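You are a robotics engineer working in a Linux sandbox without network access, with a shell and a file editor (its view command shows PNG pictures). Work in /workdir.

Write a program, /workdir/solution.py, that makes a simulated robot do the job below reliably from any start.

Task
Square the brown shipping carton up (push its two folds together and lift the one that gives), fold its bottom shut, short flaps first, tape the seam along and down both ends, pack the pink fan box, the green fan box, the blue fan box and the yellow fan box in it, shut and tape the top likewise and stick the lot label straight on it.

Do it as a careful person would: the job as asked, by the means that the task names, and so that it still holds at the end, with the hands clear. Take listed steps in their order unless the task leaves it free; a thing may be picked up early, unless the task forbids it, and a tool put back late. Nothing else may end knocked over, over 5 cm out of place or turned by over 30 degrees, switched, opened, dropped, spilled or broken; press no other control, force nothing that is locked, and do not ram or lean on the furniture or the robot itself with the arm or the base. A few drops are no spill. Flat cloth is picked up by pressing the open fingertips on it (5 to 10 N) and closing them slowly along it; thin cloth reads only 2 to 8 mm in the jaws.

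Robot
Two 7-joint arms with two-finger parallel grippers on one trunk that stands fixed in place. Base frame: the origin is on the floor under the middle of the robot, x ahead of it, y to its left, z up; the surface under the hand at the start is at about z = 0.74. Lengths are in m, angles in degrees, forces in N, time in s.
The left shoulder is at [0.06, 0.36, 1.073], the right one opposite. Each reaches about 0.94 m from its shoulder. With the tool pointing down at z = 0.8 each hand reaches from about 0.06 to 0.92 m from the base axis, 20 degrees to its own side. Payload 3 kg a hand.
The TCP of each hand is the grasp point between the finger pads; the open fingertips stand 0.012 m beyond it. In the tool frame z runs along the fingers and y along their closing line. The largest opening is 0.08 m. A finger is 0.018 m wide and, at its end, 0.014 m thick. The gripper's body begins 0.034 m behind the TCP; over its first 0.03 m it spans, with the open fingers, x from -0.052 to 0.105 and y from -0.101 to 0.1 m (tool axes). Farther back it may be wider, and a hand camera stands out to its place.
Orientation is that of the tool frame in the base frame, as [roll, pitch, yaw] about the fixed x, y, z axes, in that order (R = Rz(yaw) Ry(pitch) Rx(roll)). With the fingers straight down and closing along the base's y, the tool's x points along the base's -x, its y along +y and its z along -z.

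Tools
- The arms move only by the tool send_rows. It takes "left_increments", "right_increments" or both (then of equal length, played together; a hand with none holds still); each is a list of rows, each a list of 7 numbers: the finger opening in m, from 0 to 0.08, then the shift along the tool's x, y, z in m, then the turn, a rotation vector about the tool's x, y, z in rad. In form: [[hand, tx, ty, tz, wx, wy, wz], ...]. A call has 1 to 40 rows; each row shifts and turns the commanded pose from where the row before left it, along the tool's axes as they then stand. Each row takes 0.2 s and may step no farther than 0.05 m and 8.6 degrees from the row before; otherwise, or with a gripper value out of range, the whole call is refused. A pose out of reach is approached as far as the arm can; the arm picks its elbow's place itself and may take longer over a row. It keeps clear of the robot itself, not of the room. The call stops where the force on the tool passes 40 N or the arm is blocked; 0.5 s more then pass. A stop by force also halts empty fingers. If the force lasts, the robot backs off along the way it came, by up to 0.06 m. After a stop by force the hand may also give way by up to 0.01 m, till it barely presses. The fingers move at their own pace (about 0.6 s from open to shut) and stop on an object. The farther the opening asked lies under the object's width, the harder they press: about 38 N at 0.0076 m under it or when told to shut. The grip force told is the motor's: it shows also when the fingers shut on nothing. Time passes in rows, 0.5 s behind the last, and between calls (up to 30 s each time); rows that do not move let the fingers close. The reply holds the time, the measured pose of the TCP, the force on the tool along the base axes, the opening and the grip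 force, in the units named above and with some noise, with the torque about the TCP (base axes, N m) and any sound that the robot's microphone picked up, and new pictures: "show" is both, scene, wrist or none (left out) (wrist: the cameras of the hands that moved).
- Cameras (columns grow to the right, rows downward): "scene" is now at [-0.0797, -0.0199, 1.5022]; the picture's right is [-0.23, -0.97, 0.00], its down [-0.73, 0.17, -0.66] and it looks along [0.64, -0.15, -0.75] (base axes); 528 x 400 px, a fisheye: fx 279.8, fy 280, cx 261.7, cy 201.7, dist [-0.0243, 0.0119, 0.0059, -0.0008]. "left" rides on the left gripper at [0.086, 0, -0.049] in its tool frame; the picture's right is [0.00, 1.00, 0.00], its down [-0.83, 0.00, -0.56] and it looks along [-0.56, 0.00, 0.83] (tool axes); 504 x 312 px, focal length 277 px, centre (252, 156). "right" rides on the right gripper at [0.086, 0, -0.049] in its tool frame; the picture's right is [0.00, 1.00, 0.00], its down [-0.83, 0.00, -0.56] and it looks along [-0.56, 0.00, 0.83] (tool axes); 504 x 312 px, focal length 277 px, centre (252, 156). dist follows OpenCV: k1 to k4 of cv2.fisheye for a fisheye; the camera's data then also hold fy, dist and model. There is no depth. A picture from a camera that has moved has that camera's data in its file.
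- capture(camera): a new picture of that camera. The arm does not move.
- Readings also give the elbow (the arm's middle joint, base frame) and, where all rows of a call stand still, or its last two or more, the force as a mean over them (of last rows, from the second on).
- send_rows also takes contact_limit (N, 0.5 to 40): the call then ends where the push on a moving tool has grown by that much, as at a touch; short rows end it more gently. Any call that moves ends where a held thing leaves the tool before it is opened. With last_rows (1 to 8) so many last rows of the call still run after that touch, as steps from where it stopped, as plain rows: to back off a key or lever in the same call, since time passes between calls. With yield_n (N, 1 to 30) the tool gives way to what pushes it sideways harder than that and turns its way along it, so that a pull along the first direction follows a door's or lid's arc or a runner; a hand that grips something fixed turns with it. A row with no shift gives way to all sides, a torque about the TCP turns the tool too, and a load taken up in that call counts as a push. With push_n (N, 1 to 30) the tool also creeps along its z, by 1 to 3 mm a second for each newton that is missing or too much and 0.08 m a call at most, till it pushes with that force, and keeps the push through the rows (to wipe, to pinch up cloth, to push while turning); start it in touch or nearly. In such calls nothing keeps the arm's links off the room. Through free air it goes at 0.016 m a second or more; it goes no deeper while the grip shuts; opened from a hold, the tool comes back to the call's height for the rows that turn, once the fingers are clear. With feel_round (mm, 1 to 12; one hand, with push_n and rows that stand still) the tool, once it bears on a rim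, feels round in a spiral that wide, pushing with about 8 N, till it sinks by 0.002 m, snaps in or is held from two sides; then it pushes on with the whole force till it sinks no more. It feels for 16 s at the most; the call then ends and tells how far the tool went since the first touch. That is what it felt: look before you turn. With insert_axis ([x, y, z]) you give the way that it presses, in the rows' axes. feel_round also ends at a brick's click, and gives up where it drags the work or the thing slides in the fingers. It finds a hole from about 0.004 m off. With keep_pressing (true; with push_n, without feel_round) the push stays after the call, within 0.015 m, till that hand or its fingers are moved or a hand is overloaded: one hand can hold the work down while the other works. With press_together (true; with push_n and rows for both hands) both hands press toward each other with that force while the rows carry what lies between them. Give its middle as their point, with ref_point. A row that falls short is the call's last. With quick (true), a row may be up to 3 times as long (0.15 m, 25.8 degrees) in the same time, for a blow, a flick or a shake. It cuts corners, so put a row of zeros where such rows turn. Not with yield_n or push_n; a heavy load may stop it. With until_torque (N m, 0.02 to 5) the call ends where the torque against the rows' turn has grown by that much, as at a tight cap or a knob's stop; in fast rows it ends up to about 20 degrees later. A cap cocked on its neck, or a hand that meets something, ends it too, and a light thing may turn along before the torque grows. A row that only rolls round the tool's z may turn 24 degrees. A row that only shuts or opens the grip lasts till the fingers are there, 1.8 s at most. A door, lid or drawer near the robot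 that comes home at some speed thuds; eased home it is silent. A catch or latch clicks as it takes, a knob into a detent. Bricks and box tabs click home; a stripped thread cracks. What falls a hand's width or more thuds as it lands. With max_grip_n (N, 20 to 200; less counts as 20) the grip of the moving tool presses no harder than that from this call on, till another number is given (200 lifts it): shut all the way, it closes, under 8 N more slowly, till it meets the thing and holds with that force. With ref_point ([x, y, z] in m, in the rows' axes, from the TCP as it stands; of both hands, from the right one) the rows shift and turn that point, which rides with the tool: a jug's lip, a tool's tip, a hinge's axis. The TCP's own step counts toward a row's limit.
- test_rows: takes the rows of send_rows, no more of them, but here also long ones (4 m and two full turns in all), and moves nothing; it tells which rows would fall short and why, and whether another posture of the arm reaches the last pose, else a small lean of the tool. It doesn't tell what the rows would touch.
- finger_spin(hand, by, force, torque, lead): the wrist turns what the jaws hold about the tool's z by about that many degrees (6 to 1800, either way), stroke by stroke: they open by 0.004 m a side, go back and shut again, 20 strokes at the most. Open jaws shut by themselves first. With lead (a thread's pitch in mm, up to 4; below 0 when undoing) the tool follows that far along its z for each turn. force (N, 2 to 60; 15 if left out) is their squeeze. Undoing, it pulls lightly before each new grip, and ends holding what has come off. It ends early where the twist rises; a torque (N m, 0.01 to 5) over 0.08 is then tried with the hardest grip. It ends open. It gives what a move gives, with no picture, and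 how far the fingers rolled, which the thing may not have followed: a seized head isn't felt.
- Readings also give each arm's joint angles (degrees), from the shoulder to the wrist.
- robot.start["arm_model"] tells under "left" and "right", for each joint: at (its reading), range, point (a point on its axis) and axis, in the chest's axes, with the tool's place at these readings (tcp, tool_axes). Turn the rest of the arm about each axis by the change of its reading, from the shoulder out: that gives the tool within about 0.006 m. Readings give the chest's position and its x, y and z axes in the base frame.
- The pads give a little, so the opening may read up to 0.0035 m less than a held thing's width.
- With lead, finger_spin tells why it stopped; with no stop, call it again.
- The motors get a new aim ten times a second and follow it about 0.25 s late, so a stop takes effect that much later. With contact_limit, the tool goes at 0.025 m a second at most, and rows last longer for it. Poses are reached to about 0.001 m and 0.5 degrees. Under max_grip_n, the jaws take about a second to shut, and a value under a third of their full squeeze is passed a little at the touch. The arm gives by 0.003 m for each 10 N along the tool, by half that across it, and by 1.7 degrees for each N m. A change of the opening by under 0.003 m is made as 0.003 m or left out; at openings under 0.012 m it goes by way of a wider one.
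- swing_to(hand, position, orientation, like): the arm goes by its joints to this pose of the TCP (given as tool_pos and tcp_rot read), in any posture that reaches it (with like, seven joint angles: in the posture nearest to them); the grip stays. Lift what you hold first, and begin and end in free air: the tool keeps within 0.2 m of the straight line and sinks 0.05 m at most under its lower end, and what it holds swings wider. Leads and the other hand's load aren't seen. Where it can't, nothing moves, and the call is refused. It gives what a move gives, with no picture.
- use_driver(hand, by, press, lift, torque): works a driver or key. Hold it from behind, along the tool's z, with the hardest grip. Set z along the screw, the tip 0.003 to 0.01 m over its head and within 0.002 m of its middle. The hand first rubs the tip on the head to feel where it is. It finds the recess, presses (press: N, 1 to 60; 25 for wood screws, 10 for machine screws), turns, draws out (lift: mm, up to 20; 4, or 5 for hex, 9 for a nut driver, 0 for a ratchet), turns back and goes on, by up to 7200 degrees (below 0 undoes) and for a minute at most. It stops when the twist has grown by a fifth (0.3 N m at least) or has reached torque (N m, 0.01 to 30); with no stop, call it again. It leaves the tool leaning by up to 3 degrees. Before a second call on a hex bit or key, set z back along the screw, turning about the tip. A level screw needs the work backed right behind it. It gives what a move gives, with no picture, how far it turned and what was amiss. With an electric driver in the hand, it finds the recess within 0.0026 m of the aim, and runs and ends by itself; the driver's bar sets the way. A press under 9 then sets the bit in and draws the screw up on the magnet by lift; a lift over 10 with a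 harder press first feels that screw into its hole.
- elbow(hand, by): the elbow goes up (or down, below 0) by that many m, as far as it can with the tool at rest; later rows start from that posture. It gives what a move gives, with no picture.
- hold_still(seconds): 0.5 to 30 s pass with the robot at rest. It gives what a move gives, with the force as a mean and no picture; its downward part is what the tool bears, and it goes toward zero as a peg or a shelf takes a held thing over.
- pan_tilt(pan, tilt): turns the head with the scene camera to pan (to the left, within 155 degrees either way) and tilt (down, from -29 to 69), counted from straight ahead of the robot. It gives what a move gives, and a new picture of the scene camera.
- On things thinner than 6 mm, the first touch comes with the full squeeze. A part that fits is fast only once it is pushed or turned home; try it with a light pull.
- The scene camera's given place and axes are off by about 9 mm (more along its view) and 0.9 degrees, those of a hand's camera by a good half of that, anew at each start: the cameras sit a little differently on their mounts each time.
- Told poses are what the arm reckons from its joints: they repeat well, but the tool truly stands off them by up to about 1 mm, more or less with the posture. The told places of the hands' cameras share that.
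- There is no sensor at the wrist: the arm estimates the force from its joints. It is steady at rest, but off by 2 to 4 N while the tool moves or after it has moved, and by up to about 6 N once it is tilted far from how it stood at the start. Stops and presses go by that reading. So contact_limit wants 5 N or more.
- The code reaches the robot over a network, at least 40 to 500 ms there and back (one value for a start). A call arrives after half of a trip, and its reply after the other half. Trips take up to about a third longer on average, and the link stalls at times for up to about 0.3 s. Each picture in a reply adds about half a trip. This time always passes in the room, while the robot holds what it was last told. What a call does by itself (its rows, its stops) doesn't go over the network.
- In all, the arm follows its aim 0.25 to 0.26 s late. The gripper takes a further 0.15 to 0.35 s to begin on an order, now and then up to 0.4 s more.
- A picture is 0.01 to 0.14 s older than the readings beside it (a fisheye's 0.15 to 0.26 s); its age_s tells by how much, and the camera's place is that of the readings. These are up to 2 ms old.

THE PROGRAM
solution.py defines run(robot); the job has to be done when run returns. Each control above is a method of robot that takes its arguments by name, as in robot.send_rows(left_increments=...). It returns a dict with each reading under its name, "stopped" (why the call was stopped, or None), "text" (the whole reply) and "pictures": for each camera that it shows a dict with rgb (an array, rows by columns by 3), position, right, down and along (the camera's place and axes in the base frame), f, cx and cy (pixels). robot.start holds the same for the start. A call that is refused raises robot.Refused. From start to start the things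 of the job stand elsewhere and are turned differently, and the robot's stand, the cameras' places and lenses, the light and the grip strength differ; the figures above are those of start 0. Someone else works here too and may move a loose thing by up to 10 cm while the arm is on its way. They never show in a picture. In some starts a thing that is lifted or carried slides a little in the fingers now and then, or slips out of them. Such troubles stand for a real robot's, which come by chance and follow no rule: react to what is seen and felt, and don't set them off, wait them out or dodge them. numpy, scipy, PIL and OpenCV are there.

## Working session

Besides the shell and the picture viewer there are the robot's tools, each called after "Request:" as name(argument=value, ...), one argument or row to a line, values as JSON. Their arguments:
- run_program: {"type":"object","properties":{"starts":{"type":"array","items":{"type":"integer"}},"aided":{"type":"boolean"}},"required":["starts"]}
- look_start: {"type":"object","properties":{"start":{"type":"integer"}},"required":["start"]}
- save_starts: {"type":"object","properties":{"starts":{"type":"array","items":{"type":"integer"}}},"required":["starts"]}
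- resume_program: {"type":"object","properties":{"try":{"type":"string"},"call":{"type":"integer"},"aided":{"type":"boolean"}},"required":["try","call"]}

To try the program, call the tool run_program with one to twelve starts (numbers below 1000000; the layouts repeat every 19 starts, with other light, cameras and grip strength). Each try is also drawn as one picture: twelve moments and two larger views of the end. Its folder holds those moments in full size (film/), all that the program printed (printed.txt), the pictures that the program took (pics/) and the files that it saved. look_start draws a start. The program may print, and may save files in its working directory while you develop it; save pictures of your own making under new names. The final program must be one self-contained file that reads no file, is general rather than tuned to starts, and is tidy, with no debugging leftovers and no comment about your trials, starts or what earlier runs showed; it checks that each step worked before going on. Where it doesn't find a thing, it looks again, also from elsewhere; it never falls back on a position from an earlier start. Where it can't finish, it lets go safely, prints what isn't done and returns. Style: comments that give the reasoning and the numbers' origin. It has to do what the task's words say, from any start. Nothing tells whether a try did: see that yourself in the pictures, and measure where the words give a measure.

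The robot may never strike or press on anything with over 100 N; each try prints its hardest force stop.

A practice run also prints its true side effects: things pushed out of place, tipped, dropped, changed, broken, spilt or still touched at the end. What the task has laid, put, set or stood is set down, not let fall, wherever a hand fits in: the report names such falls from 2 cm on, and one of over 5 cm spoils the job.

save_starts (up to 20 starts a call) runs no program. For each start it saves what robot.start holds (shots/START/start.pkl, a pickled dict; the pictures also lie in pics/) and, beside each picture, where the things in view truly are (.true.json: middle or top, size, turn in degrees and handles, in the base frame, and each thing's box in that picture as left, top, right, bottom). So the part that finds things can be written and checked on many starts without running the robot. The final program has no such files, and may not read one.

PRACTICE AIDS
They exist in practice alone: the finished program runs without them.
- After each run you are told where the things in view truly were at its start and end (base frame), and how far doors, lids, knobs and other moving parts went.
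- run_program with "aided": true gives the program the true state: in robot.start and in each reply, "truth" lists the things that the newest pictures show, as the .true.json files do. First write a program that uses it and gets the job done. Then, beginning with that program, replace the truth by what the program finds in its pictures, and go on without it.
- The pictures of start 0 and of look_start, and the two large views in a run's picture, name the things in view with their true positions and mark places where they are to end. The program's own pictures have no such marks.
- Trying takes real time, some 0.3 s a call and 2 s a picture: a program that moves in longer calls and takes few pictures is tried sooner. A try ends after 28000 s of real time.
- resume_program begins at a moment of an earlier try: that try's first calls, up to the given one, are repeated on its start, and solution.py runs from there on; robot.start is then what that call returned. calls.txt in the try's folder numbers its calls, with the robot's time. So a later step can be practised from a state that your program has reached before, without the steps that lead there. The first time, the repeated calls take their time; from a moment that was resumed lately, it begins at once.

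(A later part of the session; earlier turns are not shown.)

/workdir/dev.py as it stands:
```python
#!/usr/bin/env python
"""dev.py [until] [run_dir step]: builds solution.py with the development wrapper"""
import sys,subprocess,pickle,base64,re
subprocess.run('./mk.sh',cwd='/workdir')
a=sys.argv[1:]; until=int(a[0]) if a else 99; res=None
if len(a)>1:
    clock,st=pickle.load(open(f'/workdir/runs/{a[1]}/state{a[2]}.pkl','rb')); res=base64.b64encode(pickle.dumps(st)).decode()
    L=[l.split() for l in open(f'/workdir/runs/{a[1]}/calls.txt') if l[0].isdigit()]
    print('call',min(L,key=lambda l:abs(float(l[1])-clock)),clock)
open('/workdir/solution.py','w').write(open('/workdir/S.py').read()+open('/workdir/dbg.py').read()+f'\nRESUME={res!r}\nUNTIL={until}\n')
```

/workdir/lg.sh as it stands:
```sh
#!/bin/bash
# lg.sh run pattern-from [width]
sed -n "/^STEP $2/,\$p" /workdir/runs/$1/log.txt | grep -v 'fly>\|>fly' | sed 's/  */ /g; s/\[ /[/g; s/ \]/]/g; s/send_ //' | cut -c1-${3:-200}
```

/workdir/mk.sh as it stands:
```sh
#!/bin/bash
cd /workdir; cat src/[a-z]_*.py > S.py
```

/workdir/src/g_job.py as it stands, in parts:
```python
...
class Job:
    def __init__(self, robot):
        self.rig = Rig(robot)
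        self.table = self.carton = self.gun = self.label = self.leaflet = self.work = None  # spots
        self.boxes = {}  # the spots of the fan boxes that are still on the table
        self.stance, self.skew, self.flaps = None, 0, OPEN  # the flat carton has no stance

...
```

```bash
cd /workdir && sed -n 330,640p src/g_job.py
```

```text
        self.rig.move(right=[leaning_over(self.carton, a, 0.1775) for a in np.linspace(135, 90, 6)]
                      + [leaning_over(self.carton, 80, 0.2145)], step=0.006)
        self.measure()

    def turn(self, turn):
        """Takes the carton between the hands by its end walls and turns its near side up."""
        if self.stance == turn.after:
            return
        rig, start, goal = self.rig, self.carton, landing(turn, self.work)
        self.clear_away(*turn_uses(turn, start, goal, turn.tilt), *work_uses(self.work))
        first, last = turn_grips(turn, start, goal)

        def high(point, z=TURN_Z):
            return np.append(point[:2], z)

        self.fly(**both(at_end, (high(first, CLEAR_Z), start[2], -90, 0.19), (high(first), start[2], -90, 0.15), (first, start[2], -90, 0.14)))
        self.confirm()
        rig.move(**both(at_end, (first, start[2], -90, 0.131)), step=0.005)
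        free = rig.force("left") - rig.force("right")
        # Each hand is sent 0.006 into its wall, which the arms' give makes about 13 N.
        rig.move(**both(at_end, (first, start[2], -90, 0.1175)), step=0.003)
        if (rig.force("left") - rig.force("right") - free) @ heading(start[2]) / 2 < 6:
            raise Trouble("the hands did not feel the carton between them")
        rig.move(**both(at_end, (first + Z * 0.02, start[2], -90, 0.1175)), step=0.01)
        turning = [(high(first + (last - first) * share), start[2] + (goal[2] - start[2]) * share, 90 * share - 90, 0.1175)
                   for share in np.linspace(0, 1, 19)]
        rig.move(**both(at_end, *turning, (last + Z * 0.035, goal[2], 0, 0.1175)), step=0.02)
        rig.move(**both(at_end, *[(last + Z * 0.035 * (1 - share), goal[2], 0, 0.1175, 6 + (turn.tilt - 6) * min(1, share * 1.15))
                                  for share in np.linspace(0, 1, 13)[1:]]), step=0.003)
        rig.move(**both(at_end, (last, goal[2], 0, 0.13, turn.tilt)), step=0.004)
        self.carton, self.stance, self.flaps = goal, turn.after, OPEN
        rig.move(**both(at_end, (last, goal[2], 0, 0.145, turn.tilt), (high(last, 1.0), goal[2], 0, 0.16, turn.tilt),
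                        (high(last, CLEAR_Z), goal[2], 0, 0.2, 30)))
        self.measure()

    # ------------------------------------------------------------ flaps

    def fold_short_flaps(self):
        """A flap springs back by about 49 degrees, so each is held at 136, deep in the empty carton."""
        def keys(*pairs):
            return both(on_short_flap, *[(self.carton, *pair) for pair in pairs])

        self.fly(**keys((-0.02, 0.17), (-0.015, 0.1)))
        self.confirm()
        self.rig.move(**keys((-0.015, 0.07), (0, 0.07), (0.025, 0.063), (0.045, 0.048), (0.057, 0.025), (0.06, 0.002)), step=0.008)
        deep = (0.06, -0.03), (0.05, -0.033), (0.042, -0.036), (0.036, -0.038)
        self.rig.move(**keys(*deep), step=0.004)
        self.rig.wait(12)
        self.rig.move(**keys(*deep[-2::-1], (0.06, 0.01)), step=0.006)
        self.rig.move(**keys((0.06, 0.06), (0.03, 0.15)))
        self.flaps = (85, 0, 85, 0)
        self.measure()
        if min(self.flaps[::2]) < 60:
            raise Trouble("a short flap has not stayed down")

    def long_flap_path(self, side, *keys):
        return [on_long_flap(side, self.carton, self.stance, *key) for key in keys]

    def fly_to_long_flap(self, hand, angle):
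        """Comes from the hand's own end to just outside its long flap."""
        pose = on_long_flap(SIDE[hand], self.carton, self.stance, angle, off=0.02)
        self.fly(**{hand: [pose.moved(Z * 0.13 + heading(self.carton[2]) * 0.1 * SIDE[hand]), pose.moved(Z * 0.1), pose]})

    def release_long_flaps(self):
        """After a while under the fingers the flaps stay at about 50 degrees, low enough for one hand to press both."""
        self.rig.wait(10)
        _, e, f = axes(self.carton)
        self.rig.move(**{hand: [self.rig.aim[hand].moved(Z * 0.1 - f * 0.03 * side + e * out * side) for out in (0, 0.12)]
                         for hand, side in SIDE.items()}, step=0.015)
        self.flaps = FOLDED
        self.measure()
        if min(self.flaps[::2]) < 60 or min(self.flaps[1::2]) < 40:
            raise Trouble("the flaps have not stayed folded")

    def fold_long_flaps(self):
        for hand in HANDS:
            self.fly_to_long_flap(hand, 0)
        keys = [(angle,) for angle in range(0, 61, 10)] + [(angle, 0.047) for angle in (66, 75, 84)]
        self.rig.move(**{hand: self.long_flap_path(side, *keys) for hand, side in SIDE.items()}, step=0.008)
        self.release_long_flaps()

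    def fold_top(self):
        """The boxes leave no room to overbend the short flaps. So one finger of each hand holds its short flap down
        while the other draws the far long flap over both; that flap then keeps them down.
        """
        rig = self.rig

        def corners(*keys):
            return both(at_corner, *[(self.carton, *key) for key in keys])

        self.fly(**corners((-0.08, 0.2, 0.023, -25), (-0.03, 0.1, 0.023, -25), (-0.015, 0.05, 0.023, -25)))
        self.confirm()
        short = (0, 0.05), (0.02, 0.045), (0.024, 0.03), (0.024, 0.01), (0.024, -0.008)
        rig.move(**corners(*[(*pair, 0.023, -25) for pair in short]), step=0.005)
        rig.move(**corners(*[(0.024, -0.008, 0.023, -25 - 18 * min(1, 2 * share), 0.08 - 0.06 * share)
                             for share in np.linspace(0, 1, 16)[1:]]), loose=True)
        # The far finger, 0.034 from the near one's back, now stays put on its flap while the near one slips out.
        height, across = 0.034 * sind(43) - 0.008, 0.034 * cosd(43) + 0.023
        rig.move(**corners(*[(0.024, height, across, -43 + 36 * min(1, 1.6 * share), 0.02 + 0.044 * share, True)
                             for share in np.linspace(0, 1, 13)[1:]]), loose=True)
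        rig.move(**corners((0.024, 0.004, across - 0.003, -7, 0.064, True)), step=0.003, loose=True)
        rig.wait(6)
        away = (0.024, 0.03, 0.055), (0, 0.08, 0.06), (-0.05, 0.15, 0.05), (-0.08, 0.22, 0.05)
        rig.move(**corners(*[(*key, -7, 0.064, True) for key in away]), step=0.01, loose=True)
        # The right hand presses the far flap home and so holds the carton against the push on the near one.
        self.fly_to_long_flap("right", 30)
        rig.move(right=self.long_flap_path(-1, (35,), (50,), (60,), (66, 0.05), (75, 0.05), (85, 0.05), (90, 0.05, -0.006)), step=0.008)
        self.fly_to_long_flap("left", 0)
        keys = [(angle,) for angle in range(0, 61, 10)] + [(angle, 0.047) for angle in (66, 75, 86)]
        rig.move(left=self.long_flap_path(1, *keys), step=0.008)
        self.release_long_flaps()

    # ------------------------------------------------------------ tape

    def pick_gun(self):
        """Grips the handle loosely, lets the gun swing nose down in the jaws, and then grips it hard."""
        rig = self.rig
        for _ in range(5):
            self.fly(right=pivoting(self.gun, NOMINAL_HOLD, 0).opened(0.05).raised(0.92))
            for z in (0.92, 0.815):
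                spot = self.gun
                pose = pivoting(spot, NOMINAL_HOLD, 0).opened(0.05)
                rig.move(right=[pose.raised(rig.aim["right"].position[2]), pose.raised(z)])
                gun = lying("gun", GUN + Z * GUN_Z, spot)
                seen = self.refit(gun, "right", "scene")
                self.gun = (gun if seen else self.locate("the tape gun", find_gun)).spot
                if not seen or apart(self.gun, spot) > 0.012:
                    break
            else:
                pose = pivoting(self.gun, NOMINAL_HOLD, 0).opened(0.05)
                with contextlib.suppress(Touched):
                    rig.move(right=[pose.raised(0.81), pose], step=0.005, contact_limit=10)
                    if 0.016 < rig.grip("right", 0, 20) < 0.028:  # the handle is 0.022 wide
                        rig.move(right=[pivoting(self.gun, NOMINAL_HOLD, pitch) for pitch in np.linspace(0, NOMINAL_HOLD[0], 14)[1:]], step=0.012)
                        rig.grip("right", 0)
                        return
                    rig.grip("right", 0.05)
        raise Trouble("the tape gun could not be picked up")

    def measure_hold(self, hold):
        gun = carried("gun", GUN, self.rig.pose("right"), gun_holding, hold, (6, 0.006, 0.004))
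        fit([gun], [self.rig.picture(name) for name in ("right", "scene", "left")], (0.03, 0.012, 0.005, 0.003))
        if not found(gun):
            raise Trouble("the tape gun does not sit in the hand as it should")
        return gun.values

    def return_gun(self, hold):
        rig = self.rig
        upright = pivoting(self.gun, hold, hold[0])
        rig.move(right=[upright.moved(Z * 0.1), upright.moved(Z * 0.02)], step=0.03)
        rig.move(right=upright.moved(Z * 0.002), step=0.004)
        rig.grip("right", 0, 20)
        rig.move(right=[pivoting(self.gun, hold, pitch) for pitch in np.linspace(hold[0], 0, 14)[1:]], step=0.012, loose=True)
        rig.grip("right", 0.05)
        self.rise("right")

    def run_tape(self, hold):
        """Up the left end, along the seam and down the right end, while the left hand holds the flaps and the carton."""
        rig, leg, radius = self.rig, TAPE_LEG[self.stance], ROLLER_RADIUS
        gun, holder = partial(rolling, self.carton, self.stance, hold), partial(holding, self.carton, self.stance)
        wall = HALF_LENGTH + radius
        # With its last joint near -175 the left wrist bulges away from the gun.
        self.fly(left=standing_by(self.carton, self.stance), wrist=-175)
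        rig.move(right=gun_approach(self.carton, self.stance, hold), step=0.03)
        rig.move(left=holder(0.06, yaw=50), step=0.02)
        rig.move(left=[holder(-0.008, yaw=50), holder(-0.014)], step=0.005, turn=3)
        rig.move(right=[gun(wall, -leg, -80, 0, 6.3), gun(wall, -0.006, -80, 0, 6.3)], step=0.005)
        # The card's edge is soft, so the roller cuts the corner.
        rig.move(right=[gun(HALF_LENGTH - 0.008 * sind(a) + radius * cosd(a), radius * sind(a) - 0.006 * cosd(a), -80, a, 5.8)
                        for a in range(10, 91, 10)] + [gun(0.075, radius, -80, 90, 5.8)], step=0.004)
        rig.move(left=[holder(0.02), standing_by(self.carton, self.stance)], step=0.02)
        # The gun lies back on the way, so that the roller can get round the second corner.
        rig.move(right=[gun(0.075 - 0.187 * share, radius, 42 * share - 80, 90, 5.8) for share in np.linspace(0, 1, 8)[1:]], step=0.006)
        rig.move(left=holder(0.02, 0.02), step=0.02)
        rig.move(left=holder(-0.016, 0.02), step=0.004)
        rig.move(right=[gun(-0.132, -0.001, -38), gun(-0.145, 0, -38), gun(-0.14, -0.012, -38)], step=0.003)
        rig.move(right=[gun(-wall, -0.014, -38, 180, 9), gun(-wall, -leg, -38, 180, 9)], step=0.005)
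        rig.move(right=gun(-wall - 0.09, -leg, -38), step=0.008)  # the tape tears on the blade
        rig.move(right=gun_approach(self.carton, self.stance, hold)[0], left=holder(0.03, 0.02))

    def tape(self):
        self.park("right")
        self.pick_gun()
        hold = NOMINAL_HOLD
        try:
            self.rig.move(right=self.rig.aim["right"].moved(Z * 0.06), step=0.015)
            self.rig.move(right=gun_approach(self.carton, self.stance, hold)[0], step=0.025)
            hold = self.measure_hold(hold)
            self.run_tape(hold)
            self.fly(left=watching(1, self.carton))
            hold = self.measure_hold(hold)
        finally:
            self.return_gun(hold)
        self.flaps = SHUT
        self.measure()
        if min(self.flaps) < 78 or not is_taped(self.carton, self.stance, self.pictures):
            raise Trouble("the tape does not hold the seam")

    # ------------------------------------------------------------ packing

    def packed(self):
        """The colours that the left hand sees inside the carton, from above it."""
        self.fly(left=inside(self.carton, 1.02, 0, opening=0.08))
        picture = self.rig.picture("left")
        floor = grid(self.carton, np.arange(-0.115, 0.116, 0.005), np.arange(-0.08, 0.081, 0.005), 0.785)
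        # A box's top covers 230 of these points; print and shadows take up to half of them.
        return [colour for colour in BOX_COLOURS if picture.sample(picture.mask(colour) * picture.clear, floor).sum() > 40]

    def pack(self, colour):
        """The first two boxes go to the ends, the others between them."""
        side, to_the_end = (1 if len(self.boxes) % 2 else -1), len(self.boxes) > 2
        for _ in range(6):
            self.locate_boxes()
            try:
                grip = self.pick_box(colour, lambda spot: plan_grip(spot, PACKING_GRIPS, self.blocks_around(colour)))
                self.lay_in(colour, grip, side, to_the_end)
            except NoRoom:
                self.move_box(colour, rims(self.carton_shape().quads()))
                continue
            except Dropped:
                print(f"The {colour} fan box slipped out of the fingers.")
            if colour in self.packed():
                del self.boxes[colour]
                return self.measure()
        raise Trouble(f"the {colour} fan box could not be packed")

    def lay_in(self, colour, grip, side, to_the_end):
        rig = self.rig

        def at(z, along, roll=0, opening=0.0, across=0.027):
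            return inside(self.carton, z, side * along, across, side * roll, opening)

        self.fly(right=watching(-1, self.carton))
        self.carry_box(at(0.99, 0.014, 13))
        box = carried(colour, FAN_BOX, rig.pose("left"), box_holding, (grip[1], grip[3], 0), (0.01, 0.005, 8))
        fit([box], [rig.picture(name) for name in HANDS])
        # Box and hand share the 0.17 between the long walls only if it is held 0.009 to 0.045 beyond its middle.
        if found(box) and not (0.011 < box.values[0] < 0.043 and abs(box.values[2]) < 12):
            return self.set_box_down(self.boxes[colour], grip)
        # The hand's body is nearly as long as the carton, so it gets off the middle only by leaning.
        rig.move(left=at(0.84, 0.014, 13), step=0.012)
        with contextlib.suppress(Touched):
            rig.move(left=[at(0.825, 0.027, 13), at(0.783, 0.027, 13)], step=0.005, contact_limit=10)
        rig.grip("left", 0.058)
        rig.move(left=[at(0.815, 0.022, 13, 0.058), at(0.83, 0, 0, 0.058)], step=0.008)
        if to_the_end:  # the fingers go down shut beside the box and push it by opening
            rig.grip("left", 0)
            with contextlib.suppress(Touched):
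                rig.move(left=[at(0.82, -0.012), at(0.777, -0.012, across=0.024)], step=0.005, contact_limit=10)
                rig.move(left=[at(0.777, 0.028 * share - 0.012, 0, 0.08 * share, 0.024) for share in (*np.linspace(0.1, 1, 10), 1, 1)], loose=True)
            rig.move(left=at(0.8, 0, 0, 0.07), step=0.01, loose=True)
        rig.move(left=at(1.0, 0, 0, 0.07), step=0.03)

    # ------------------------------------------------------------ the label

    def peel_label(self):
        rig = self.rig
        for _ in range(3):
            self.fly(left=gaze(np.append(self.label[:2], LABEL_Z), self.label[2], 0.34, 15))
            label = lying("white", LABEL, self.label)
            seen = self.refit(label, "left", "scene")
            self.label = aligned((label if seen else self.locate("the label", find_label)).spot, self.label)
            if seen:
                break
        goal = plan_labelling(self.carton, self.label, self.table, self.fixed_blocks())
        if goal is not self.carton:
            self.drag(goal, LEVELS[UPRIGHT][2] - 0.003)
        self.park("right")
        self.fly(left=[peeling(self.label, -0.035, 0.04).moved(Z * 0.12), peeling(self.label, -0.035, 0.04).moved(Z * 0.03)])
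        rig.move(left=[peeling(self.label, pulled, 0.04) for pulled in (-0.035, 0)], step=0.005, contact_limit=10)
        rig.grip("left", 0)
        rig.move(left=[peeling(self.label, pulled) for pulled in (0.02, 0.06, 0.115)], step=0.004)
        rig.move(left=rig.aim["left"].moved(Z * 0.06 - heading(self.label[2]) * 0.03), step=0.01)

    def stick_label(self):
        """The left hand lays the hanging end on and pays the label out; the right one dabs it down."""
        self.peel_label()
        rig, lay, dab = self.rig, partial(laying, self.carton), partial(dabbing, self.carton)
        self.fly(left=lay(0, 0.181), right=dab(-0.1, 0.1))
        rig.move(left=lay(0, 0.096), step=0.02)
        # The fingertips stay 0.099, the label's free length, from where its end has come down.
        way = (-0.0105, 0.0874), (-0.001, 0.076), (0.007, 0.0655), (0.0145, 0.055), (0.021, 0.045), (0.026, 0.032), (0.031, 0.028)
        rig.move(left=[lay(*key) for key in way], step=0.004)
        rig.move(right=[dab(-0.08, 0.04), dab(-0.052, 0.012)], step=0.02)
        rig.move(right=[dab(-0.052, -0.003), dab(-0.052, 0.005), dab(-0.03, 0.005), dab(-0.03, -0.003)], step=0.003)
        rig.grip("left", 0.014)
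        rig.move(left=[lay(0.055, 0.028, 0.014), lay(0.09, 0.03, 0.014)], step=0.003)
        rig.move(left=lay(0.2, 0.15, 0.014))
        for along in (-0.01, 0.01, 0.03, 0.045):
            rig.move(right=[rig.aim["right"].moved(Z * 0.015), dab(along, 0.012), dab(along, -0.003)], step=0.005)
        self.measure()
        label = lying("white", LABEL + Z * (LEVELS[UPRIGHT][2] - LABEL_Z), shifted(self.carton, 0, -LABEL_ACROSS))
        fit([label], self.pictures)
        if not found(label) or abs(label.spot[2] - self.carton[2]) > 5:
            raise Trouble("the label does not lie straight on the carton")

    def steps(self):
        return [("look at the table", self.survey), ("square the carton up", self.square_up),
                ("stand it bottom up", partial(self.turn, TURNS[0])), ("fold the short bottom flaps", self.fold_short_flaps),
                ("fold the long bottom flaps", self.fold_long_flaps), ("tape the bottom", self.tape),
                ("lay it on its side", partial(self.turn, TURNS[1])), ("stand it upright", partial(self.turn, TURNS[2])),
                *[(f"pack the {colour} fan box", partial(self.pack, colour)) for colour in BOX_COLOURS],
                ("fold the top flaps", self.fold_top), ("tape the top", self.tape), ("stick the label on", self.stick_label),
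                ("clear the hands", partial(self.park, *HANDS))]


def run(robot):
    pass
```

```bash
cd /workdir && sed -i 's/^        self.stance, self.skew, self.flaps = None, 0, OPEN  # the flat carton has no stance/&\n        self.pictures = []  # those of the latest look/' src/g_job.py && ./dev.py 99 && python -c "import solution"
```

```text
(no output)
```

Request:
run_program(
  starts=[4],
  aided=true,
)

```text
start 4: the program ran to its end; ended at 235 s after 110 calls; force stops 1, the hardest at 187 N; side effects: none; picture: runs/064_start4/film.png
truly, at the start (base frame, m): brown shipping carton middle [0.545, -0.085, 0.742], turned -90.0 degrees; pink fan box middle [0.51, 0.115, 0.759], turned 0.0 degrees; brown shipping carton inside top [0.5, -0.085, 0.828], turned -90.0 degrees; green fan box middle [0.643, 0.307, 0.759], turned 76.0 degrees; blue fan box middle [0.512, 0.334, 0.759], turned 163.0 degrees; yellow fan box middle [0.744, 0.33, 0.759], turned -110.0 degrees; lot label middle [0.695, 0.13, 0.815], turned -90.0 degrees; brown shipping carton left wall middle [0.545, -0.05, 0.749], turned to 2.0 degrees (shut 90.0, open 0.0); brown shipping carton left bottom flap middle [0.455, -0.05, 0.749], turned to 0.0 degrees (shut 90.0, open 0.0); brown shipping carton front bottom flap middle [0.451, -0.085, 0.742], turned to 0.0 degrees (shut 90.0, open 0.0); brown shipping carton left top flap middle [0.635, -0.05, 0.749], turned to 0.0 degrees (shut 90.0, open 0.0); brown shipping carton back wall middle [0.545, -0.255, 0.752], turned to 178.0 degrees (shut 90.0, open 0.0); brown shipping carton front top flap middle [0.639, -0.085, 0.742], turned to 0.0 degrees (shut 90.0, open 0.0); brown shipping carton back bottom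 flap middle [0.451, -0.255, 0.752], turned to 0.0 degrees (shut 90.0, open 0.0); brown shipping carton back top flap middle [0.639, -0.255, 0.752], turned to 0.0 degrees (shut 90.0, open 0.0); label feeder middle [0.721, 0.13, 0.777], turned -90.0 degrees
truly, at the end (base frame, m): brown shipping carton middle [0.531, -0.14, 0.742], turned -90.0 degrees; pink fan box middle [0.478, 0.231, 0.759], turned 0.0 degrees; brown shipping carton inside top [0.486, -0.139, 0.828], turned -90.0 degrees; green fan box middle [0.643, 0.307, 0.759], turned 76.0 degrees; blue fan box middle [0.512, 0.334, 0.759], turned 163.0 degrees; yellow fan box middle [0.744, 0.33, 0.759], turned -110.0 degrees; lot label middle [0.695, 0.13, 0.815], turned -90.0 degrees
truly, parts that move: brown shipping carton left wall turns from 90 (shut) to 0 (open) degrees: 2 at the start, 2 to 75.8 on the way, 21.2 at the end; brown shipping carton left bottom flap turns from 90 (shut) to 0 (open) degrees: 0 at the start, 0 to 0 on the way, 0 at the end; brown shipping carton front bottom flap turns from 90 (shut) to 0 (open) degrees: 0 at the start, 0 to 0 on the way, 0 at the end; brown shipping carton left top flap turns from 90 (shut) to 0 (open) degrees: 0 at the start, 0 to 0 on the way, 0 at the end; brown shipping carton back wall turns from 90 (shut) to 0 (open) degrees: 178 at the start, 104.2 to 178 on the way, 158.8 at the end; brown shipping carton front top flap turns from 90 (shut) to 0 (open) degrees: 0 at the start, 0 to 0 on the way, 0 at the end; brown shipping carton back bottom flap turns from 90 (shut) to 0 (open) degrees: 0 at the start, 0 to 0 on the way, 0 at the end; brown shipping carton back top flap turns from 90 (shut) to 0 (open) degrees: 0 at the start, 0 to 0 on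 the way, 0 at the end
TROUBLE in 1 square the carton up : a move ended early (stopped in row 9 (right hand): the force on the tool passed its limit at 187 N (the readings are from after the stop); the commanded pose is now the measured one)
```

```bash
cd /workdir && ./lg.sh 064_start4 1 220 | tail -40; sed -n '/^STEP 1/,$p' runs/064_start4/log.txt | grep -n 'STOP'
```

```text
FIT blue ['p010_s'] [0.5119 0.3324 164.4914] m0.84 n48 | true [0.512, 0.334, 0.759] 163.0 0 
FIT yellow ['p010_s'] [0.742 0.3287 69.9264] m0.93 n52 | true [0.744, 0.33, 0.759] -110.0 0 
FIT card ['p011_s', 'p012_l', 'p013_r'] [0.5439 -0.1699 90.4595] m0.93 n187 | true [0.545, -0.085, 0.742] -90.0 0 bbf=0.0 btf=0.0 bw=178.0 fbf=0.0 ftf=0.0 lbf=0.0 ltf=0.0 lw=2.0 rbf=-0.0 rtf=-0.0 rw=2.0
 117.1 make_room>drag:1463 L [0.564 -0.085 0.766] F[-3 6 11] o0.000 J[35 45 5 110 -20 6 -164] R [0.532 -0.258 0.768] F[-1 -3 19] o0.000 J[-73 77 68 139 -118 55 -117] 
 118.6 make_room>drag:1464 L [0.551 -0.077 0.766] F[6 0 10] o0.000 J[36 43 3 113 -21 3 -162] R [0.52 -0.251 0.768] F[12 -8 21] o0.000 J[-73 77 68 141 -119 55 -116] 
 120.1 make_room>drag:1465 L [0.547 -0.075 0.785] F[0 3 -2] o0.000 J[35 40 5 115 -21 5 -163] R [0.516 -0.248 0.784] F[0 -1 -2] o0.000 J[-74 76 70 143 -116 56 -118] 
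FIT card ['p014_s', 'p015_l', 'p016_r'] [0.53 -0.1627 90.1051] m0.99 n953 | true [0.53, -0.076, 0.742] -90.0 0 bbf=0.0 btf=0.0 bw=178.0 fbf=0.0 ftf=0.0 lbf=0.0 ltf=0.0 lw=2.0 rbf=-0.0 rtf=-0.0 rw=2.0
FIT pink ['p017_s'] [0.4775 0.2311 1.6577] m0.92 n55 | true [0.478, 0.231, 0.759] 0.0 0 
FIT green ['p017_s'] [0.6411 0.3052 76.4125] m0.86 n48 | true [0.643, 0.307, 0.759] 76.0 0 
FIT blue ['p017_s'] [0.5119 0.3323 164.4385] m0.84 n48 | true [0.512, 0.334, 0.759] 163.0 0 
FIT yellow ['p017_s'] [0.7421 0.3285 69.8611] m0.93 n52 | true [0.744, 0.33, 0.759] -110.0 0 
 152.8 square_up>raise_fold:1508 L [0.515 0.059 0.778] F[-1 2 -1] o0.040 J[33 30 0 127 -1 23 -56] R [0.515 -0.385 0.779] F[1 -1 -2] o0.040 J[-3 21 0 144 0 14 -94] 
FIT card ['p018_s', 'p019_l', 'p020_r'] [0.5308 -0.1616 90.1613] m0.90 n299 | true [0.53, -0.076, 0.742] -90.0 0 bbf=0.0 btf=0.0 bw=178.0 fbf=0.0 ftf=0.0 lbf=0.0 ltf=0.0 lw=2.0 rbf=-0.0 rtf=-0.0 rw=2.0
 156.5 square_up>raise_fold:1510 L [0.514 0.06 0.752] F[-2 3 0] o0.040 J[33 34 0 126 -1 20 -56] R [0.516 -0.385 0.754] F[2 0 -1] o0.040 J[-3 26 0 143 0 11 -94] 
 159.2 square_up>raise_fold:1512 L [0.515 0.051 0.753] F[-3 22 4] o0.040 J[34 34 0 124 -2 22 -54] R [0.515 -0.376 0.754] F[1 -20 -2] o0.040 J[-1 26 -1 143 0 11 -92] 
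 168.1 square_up>raise_fold:1513 L [0.514 -0.032 0.755] F[-1 8 -2] o0.040 J[22 40 17 120 10 12 -65] R [0.515 -0.376 0.898] F[1 -4 3] o0.040 J[6 3 -3 144 -33 39 -60] 
 170.7 square_up>raise_fold:1513 L [0.514 -0.065 0.755] F[0 6 -4] o0.040 J[15 45 27 118 13 7 -70] R [0.515 -0.374 0.913] F[0 -3 0] o0.040 J[8 3 -2 142 -42 48 -52] 
 172.0 square_up>raise_fold:1515 R [0.516 -0.375 0.911] F[0 -7 16] o0.040 J[8 3 -2 141 -42 47 -52] 
 176.3 square_up>raise_fold:1517 L [0.513 0.086 1.006] F[-1 4 -2] o0.040 J[-16 -3 43 134 36 42 -89] 
 185.0 square_up>lean_over:1522 R [0.516 -0.208 0.871] F[0 0 -1] o0.040 J[19 15 8 130 -36 54 -38] 
 191.9 hold_ square_up>lean_over:1523 L [0.514 0.086 1.006] F[-1 3 -3] o0.040 J[-16 -3 43 134 36 42 -89] R [0.516 -0.208 0.871] F[0 0 -1] o0.040 J[19 15 8 130 -36 54 -38] 
 200.0 square_up>lean_over:1524 R [0.516 -0.371 0.951] F[1 -1 -1] o0.040 J[8 -2 -1 141 -39 52 -56] 
FIT card ['p021_s', 'p022_l', 'p023_r'] [0.4907 -0.2297 89.6285 -1.6696 -85.5095 59.0971 -77.2113 65.8147] m0.28 n193 | true [0.531, -0.14, 0.742] -90.0 0 bbf=0.0 btf=0.0 bw=158.8 fbf=0.0 ftf=0.0 lbf=0.0 ltf=0.0 lw=21.2 
FIT card ['p024_s', 'p025_l', 'p026_r'] [0.5295 -0.2142 89.8628 67.6554 1.2967 1.2473 0.0097 0.0818] m0.73 n448 | true [0.531, -0.14, 0.742] -90.0 0 bbf=0.0 btf=0.0 bw=158.8 fbf=0.0 ftf=0.0 lbf=0.0 ltf=0.0 lw=21.2 rbf=-0
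TROUBLE a move ended early (stopped in row 9 (right hand): the force on the tool passed its limit at 187 N (the readings are from after the stop); the commanded pose is now the measured one) Traceback (most recent call l
 File "solution.py", line 1890, in run
 try: job.attempt(step) if hasattr(job, 'attempt') else step()
 ~~~~^^
 File "solution.py", line 1495, in square_up
 self.fly(right=leaning_over(self.carton, 80 - self.skew, 0.2145))
 ~~~~~~~~^^^^^^^^^^^^^^^^^^^^^^^^^^^^^^^^^^^^^^^^^^^^^^^^^^^^^^^^^
 File "solution.py", line 1259, in fly
 self.rig.move(**paths)
 ~~~~~~~~~~~~~^^^^^^^^^
 File "solution.py", line 510, in move
 raise kind(f"a move ended early ({stop})")
<run_path>.Trouble: a move ended early (stopped in row 9 (right hand): the force on the tool passed its limit at 187 N (the readings are from after the stop); the commanded pose is now the measured one)

 229.6 run>let_go:1272 R [0.514 -0.532 0.837] F[1 -1 -1] o0.040 J[4 16 -20 140 -57 29 -54] 
 231.9 let_go>rise:1244 R [0.514 -0.532 1.1] F[2 -1 -1] o0.040 J[5 -15 -16 133 -39 62 -81] 
72:  227.9 send_ square_up>fly:1259 R [ 0.514 -0.546  0.801] F[1 1 6] o0.040 J[  3  23 -22 137 -60  24 -50]  STOP stopped in row 9 (right hand): the force on the tool passed its limit at 187 N (the readings are from after the stop); the commanded pose is now the measured one
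```

View /workdir/runs/064_start4/film.png

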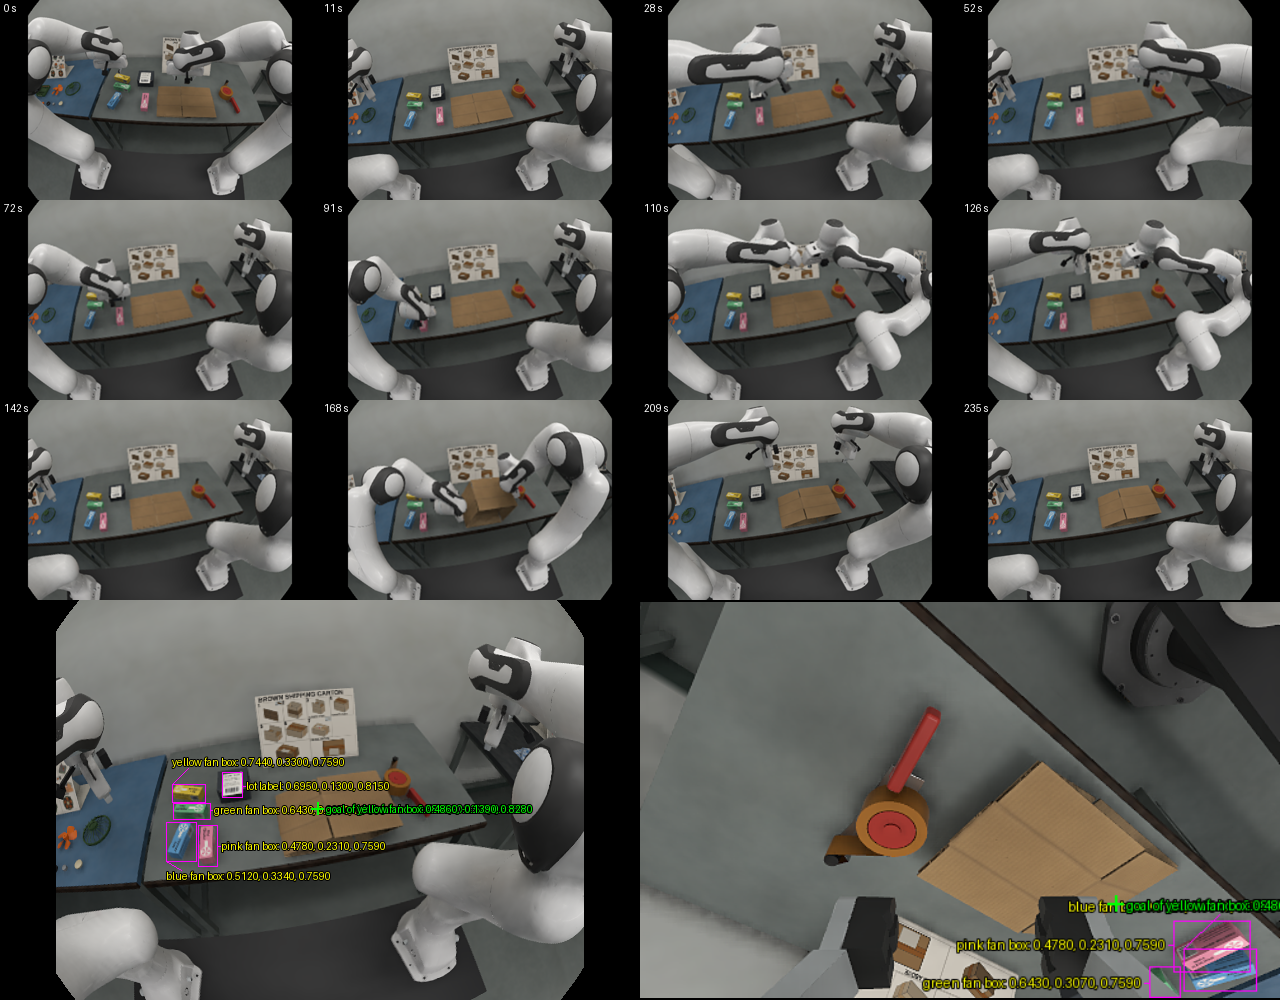

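```bash
cd /workdir && grep -n "def square" -A48 lib3.py | head -90; ./lg.sh 063_start9 1 200 | grep -A12 "raise_fold:.*" | tail -14; ls runs/064_start4 runs/064_start4/film
```

```text
 147.0 square_up>raise_fold:1469 L [0.595 0. 0.779] F[1 0 -1] o0.040 J[33 41 1 104 -1 34 -59] R [0.57 -0.442 0.778] F[0 0 -1] o0.040 J[-9 27 0 133 0 20 -96] 
FIT card ['p018_s', 'p019_l', 'p020_r'] [0.5985 -0.2222 86.3399] m0.87 n321 | true [0.602, -0.135, 0.742] -93.0 0 bbf=0.0 btf=0.0 bw=178.0 fbf=0.0 ftf=0.0 lbf=0.0 ltf=0.0 lw=2.0 rbf=-0.0 rtf=-0.0 rw=2
 151.1 square_up>raise_fold:1471 L [0.595 0. 0.754] F[-1 -1 0] o0.040 J[33 45 1 103 -1 32 -59] R [0.57 -0.441 0.754] F[0 0 1] o0.040 J[-9 31 0 132 0 17 -96] 
 153.7 square_up>raise_fold:1473 L [0.596 -0.007 0.753] F[-3 20 4] o0.040 J[34 45 1 101 -1 34 -58] R [0.57 -0.433 0.754] F[-2 -20 1] o0.040 J[-8 31 0 132 -1 17 -94] 
 162.6 square_up>raise_fold:1474 L [0.589 -0.09 0.754] F[1 2 -2] o0.040 J[27 50 13 96 7 26 -65] R [0.571 -0.432 0.898] F[0 -4 2] o0.040 J[3 11 -7 133 -30 40 -66] 
 165.0 square_up>raise_fold:1474 L [0.588 -0.122 0.755] F[-1 3 -1] o0.040 J[22 54 21 94 11 22 -70] R [0.571 -0.431 0.913] F[1 -5 3] o0.040 J[7 11 -8 132 -41 47 -57] 
 166.2 square_up>raise_fold:1476 R [0.571 -0.432 0.909] F[0 -7 11] o0.040 J[7 11 -8 131 -41 46 -57] 
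 170.4 square_up>raise_fold:1478 L [0.597 0.026 1.007] F[-1 -1 -2] o0.040 J[2 16 28 114 21 44 -80] 
 179.0 square_up>lean_over:1483 R [0.579 -0.265 0.87] F[1 -3 1] o0.040 J[17 21 0 123 -36 54 -43] 
 185.8 hold_ square_up>lean_over:1484 L [0.597 0.026 1.007] F[-1 -1 -1] o0.040 J[2 16 28 114 21 44 -80] R [0.579 -0.265 0.87] F[1 -3 1] o0.040 J[17 21 0 123 -36 54 -43] 
 193.8 square_up>lean_over:1485 R [0.57 -0.427 0.95] F[1 -1 0] o0.040 J[7 6 -7 131 -39 51 -60] 
FIT card ['p021_s', 'p022_l', 'p023_r'] [0.5946 -0.2461 86.8109 -0.8107 2.7348 2.0291 1.8475 1.9814] m0.84 n578 | true [0.595, -0.248, 0.742] -93.0 0 bbf=0.0 btf=0.0 bw=89.4 fbf=0.0 ftf=0.0 lbf=0.0 lt
runs/064_start4:
calls.txt
film
film.png
log.txt
p000_scene.pkl
p001_left.pkl
p002_left.pkl
p003_left.pkl
p004_right.pkl
p005_right.pkl
p006_right.pkl
p007_scene.pkl
p008_left.pkl
p009_left.pkl
p010_scene.pkl
p011_scene.pkl
p012_left.pkl
p013_right.pkl
p014_scene.pkl
p015_left.pkl
p016_right.pkl
p017_scene.pkl
p018_scene.pkl
p019_left.pkl
p020_right.pkl
p021_scene.pkl
p022_left.pkl
p023_right.pkl
p024_scene.pkl
p025_left.pkl
p026_right.pkl
pics
printed.txt
solution.py
state0.pkl
state1.pkl

runs/064_start4/film:
00_0s.png
01_11s.png
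02_28s.png
03_52s.png
04_72s.png
05_91s.png
06_110s.png
07_126s.png
08_142s.png
09_168s.png
10_209s.png
11_235s.png
```

```bash
cd /workdir && grep -ln "135" lib*.py e*.py | head; cat e1.py | head -70; cat runs/064_start4/calls.txt | tail -32 | cut -c1-150
```

```text
e10.py
e2.py
e2_turn.py
e8.py
def run(robot):
    b=Bot(robot)
    RL=frame([0,0,-1],x=[0,1,0]); RR=frame([0,0,-1],x=[0,-1,0])
    x=0.53; yl=0.035; yr=yl-0.41
    c=np.array([-0.009,0,0.012])
    pl=np.array([x,yl-0.001,0.7415]); pr=np.array([x,yr-0.0005,0.7415])
    L=lambda d:(pl-RL@c+d,RL,0.04); Rr=lambda d:(pr-RR@c+d,RR,0.04)
    b.move(left=L([0,0.01,0.12]),right=Rr([0,-0.01,0.12]))
    b.move(left=L([0,0.008,0.01]),right=Rr([0,-0.008,0.01]),step=0.02)
    b.move(left=L([0,0.008,0]),right=Rr([0,-0.008,0]),step=0.005)
    s=0.009
    b.move(left=L(-Y*s),right=Rr(Y*s),step=0.002); b.show('push')
    c2=np.array([-0.009,0,0.0])
    for a,s,tl,ll in ((4,.009,0,0),(10,.009,0,0),(15,.006,0,0),(25,.004,0,0),(40,.003,0,0),(50,.002,10,8),(60,0.002,20,17),(72,0.002,30,24)):
        t=np.radians(a)
        sh=0.170*(1-np.cos(t))
        p=pr+np.array([0,s,0.006+0.170*np.sin(t)])
        R=rot(X,-tl)@RR; R2=rot(X,-ll)@RL
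        q=pl+np.array([0,-sh-s,0.018*np.sin(np.radians(ll))])
        b.move(left=(q-R2@c,R2),right=(p-R@c2,R),step=0.004); b.show(a)
        if a>=60: print(angles(b.snap('scene')))
    p=p-Z*0.008
    b.move(right=(p-R@c2,R),step=0.004); b.show('down')
    q=q-R2@c
    b.move(left=[(q+Y*0.03+Z*0.005,R2),(q+Y*0.08+Z*0.1,R2),(q+Y*0.3+Z*0.25,DOWN)],step=0.02); b.show('away'); r=keep(b,'scene',f'sa'); print(angles(r))
    T=truth(r); a0=T['brown shipping carton left wall']['now']
    p0,R=b.pose('right'); o=np.array([0,T['brown shipping carton']['centre'][1]-0.12,0.7435])
    def at(a,pre): 
        v=rot(X,-(a-a0))@(p0-o); u=unit(v*[0,1,1]); return o+v-u*pre
    for a in (80,90,100,110,120,130,140,150):
        b.move(right=(at(a,0.005),R),step=0.005); b.show(a)
        if a>=140 or a==100: print(angles(b.snap('scene')))
    b.move(right=[(at(a,-0.003),R) for a in (140,130,120,110,100,90)]+[(at(80,-0.04),R)],step=0.006); print(angles(b.snap('scene')))
    b.move(right=([0.5,-0.45,1.05],DOWN)); print(angles(keep(b,'scene','a')))
79 153.7 s capture
80 154.3 s capture
81 156.5 s send_rows
82 159.2 s send_rows
83 168.1 s send_rows
84 170.7 s send_rows
85 172.0 s send_rows
86 176.3 s send_rows
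87 185.0 s send_rows
88 191.9 s hold_still
89 200.0 s send_rows
90 201.8 s send_rows
91 204.9 s swing_to
92 207.0 s swing_to
93 208.5 s send_rows
94 209.0 s capture
95 209.6 s capture
96 210.2 s capture
97 213.0 s swing_to
98 214.9 s swing_to
99 216.2 s send_rows
100 216.6 s capture
101 217.2 s capture
102 217.8 s capture
103 221.8 s swing_to
104 222.9 s send_rows
105 225.0 s swing_to
106 227.9 s send_rows
107 229.6 s send_rows
108 231.9 s send_rows
109 234.1 s swing_to
110 235.1 s send_rows
```

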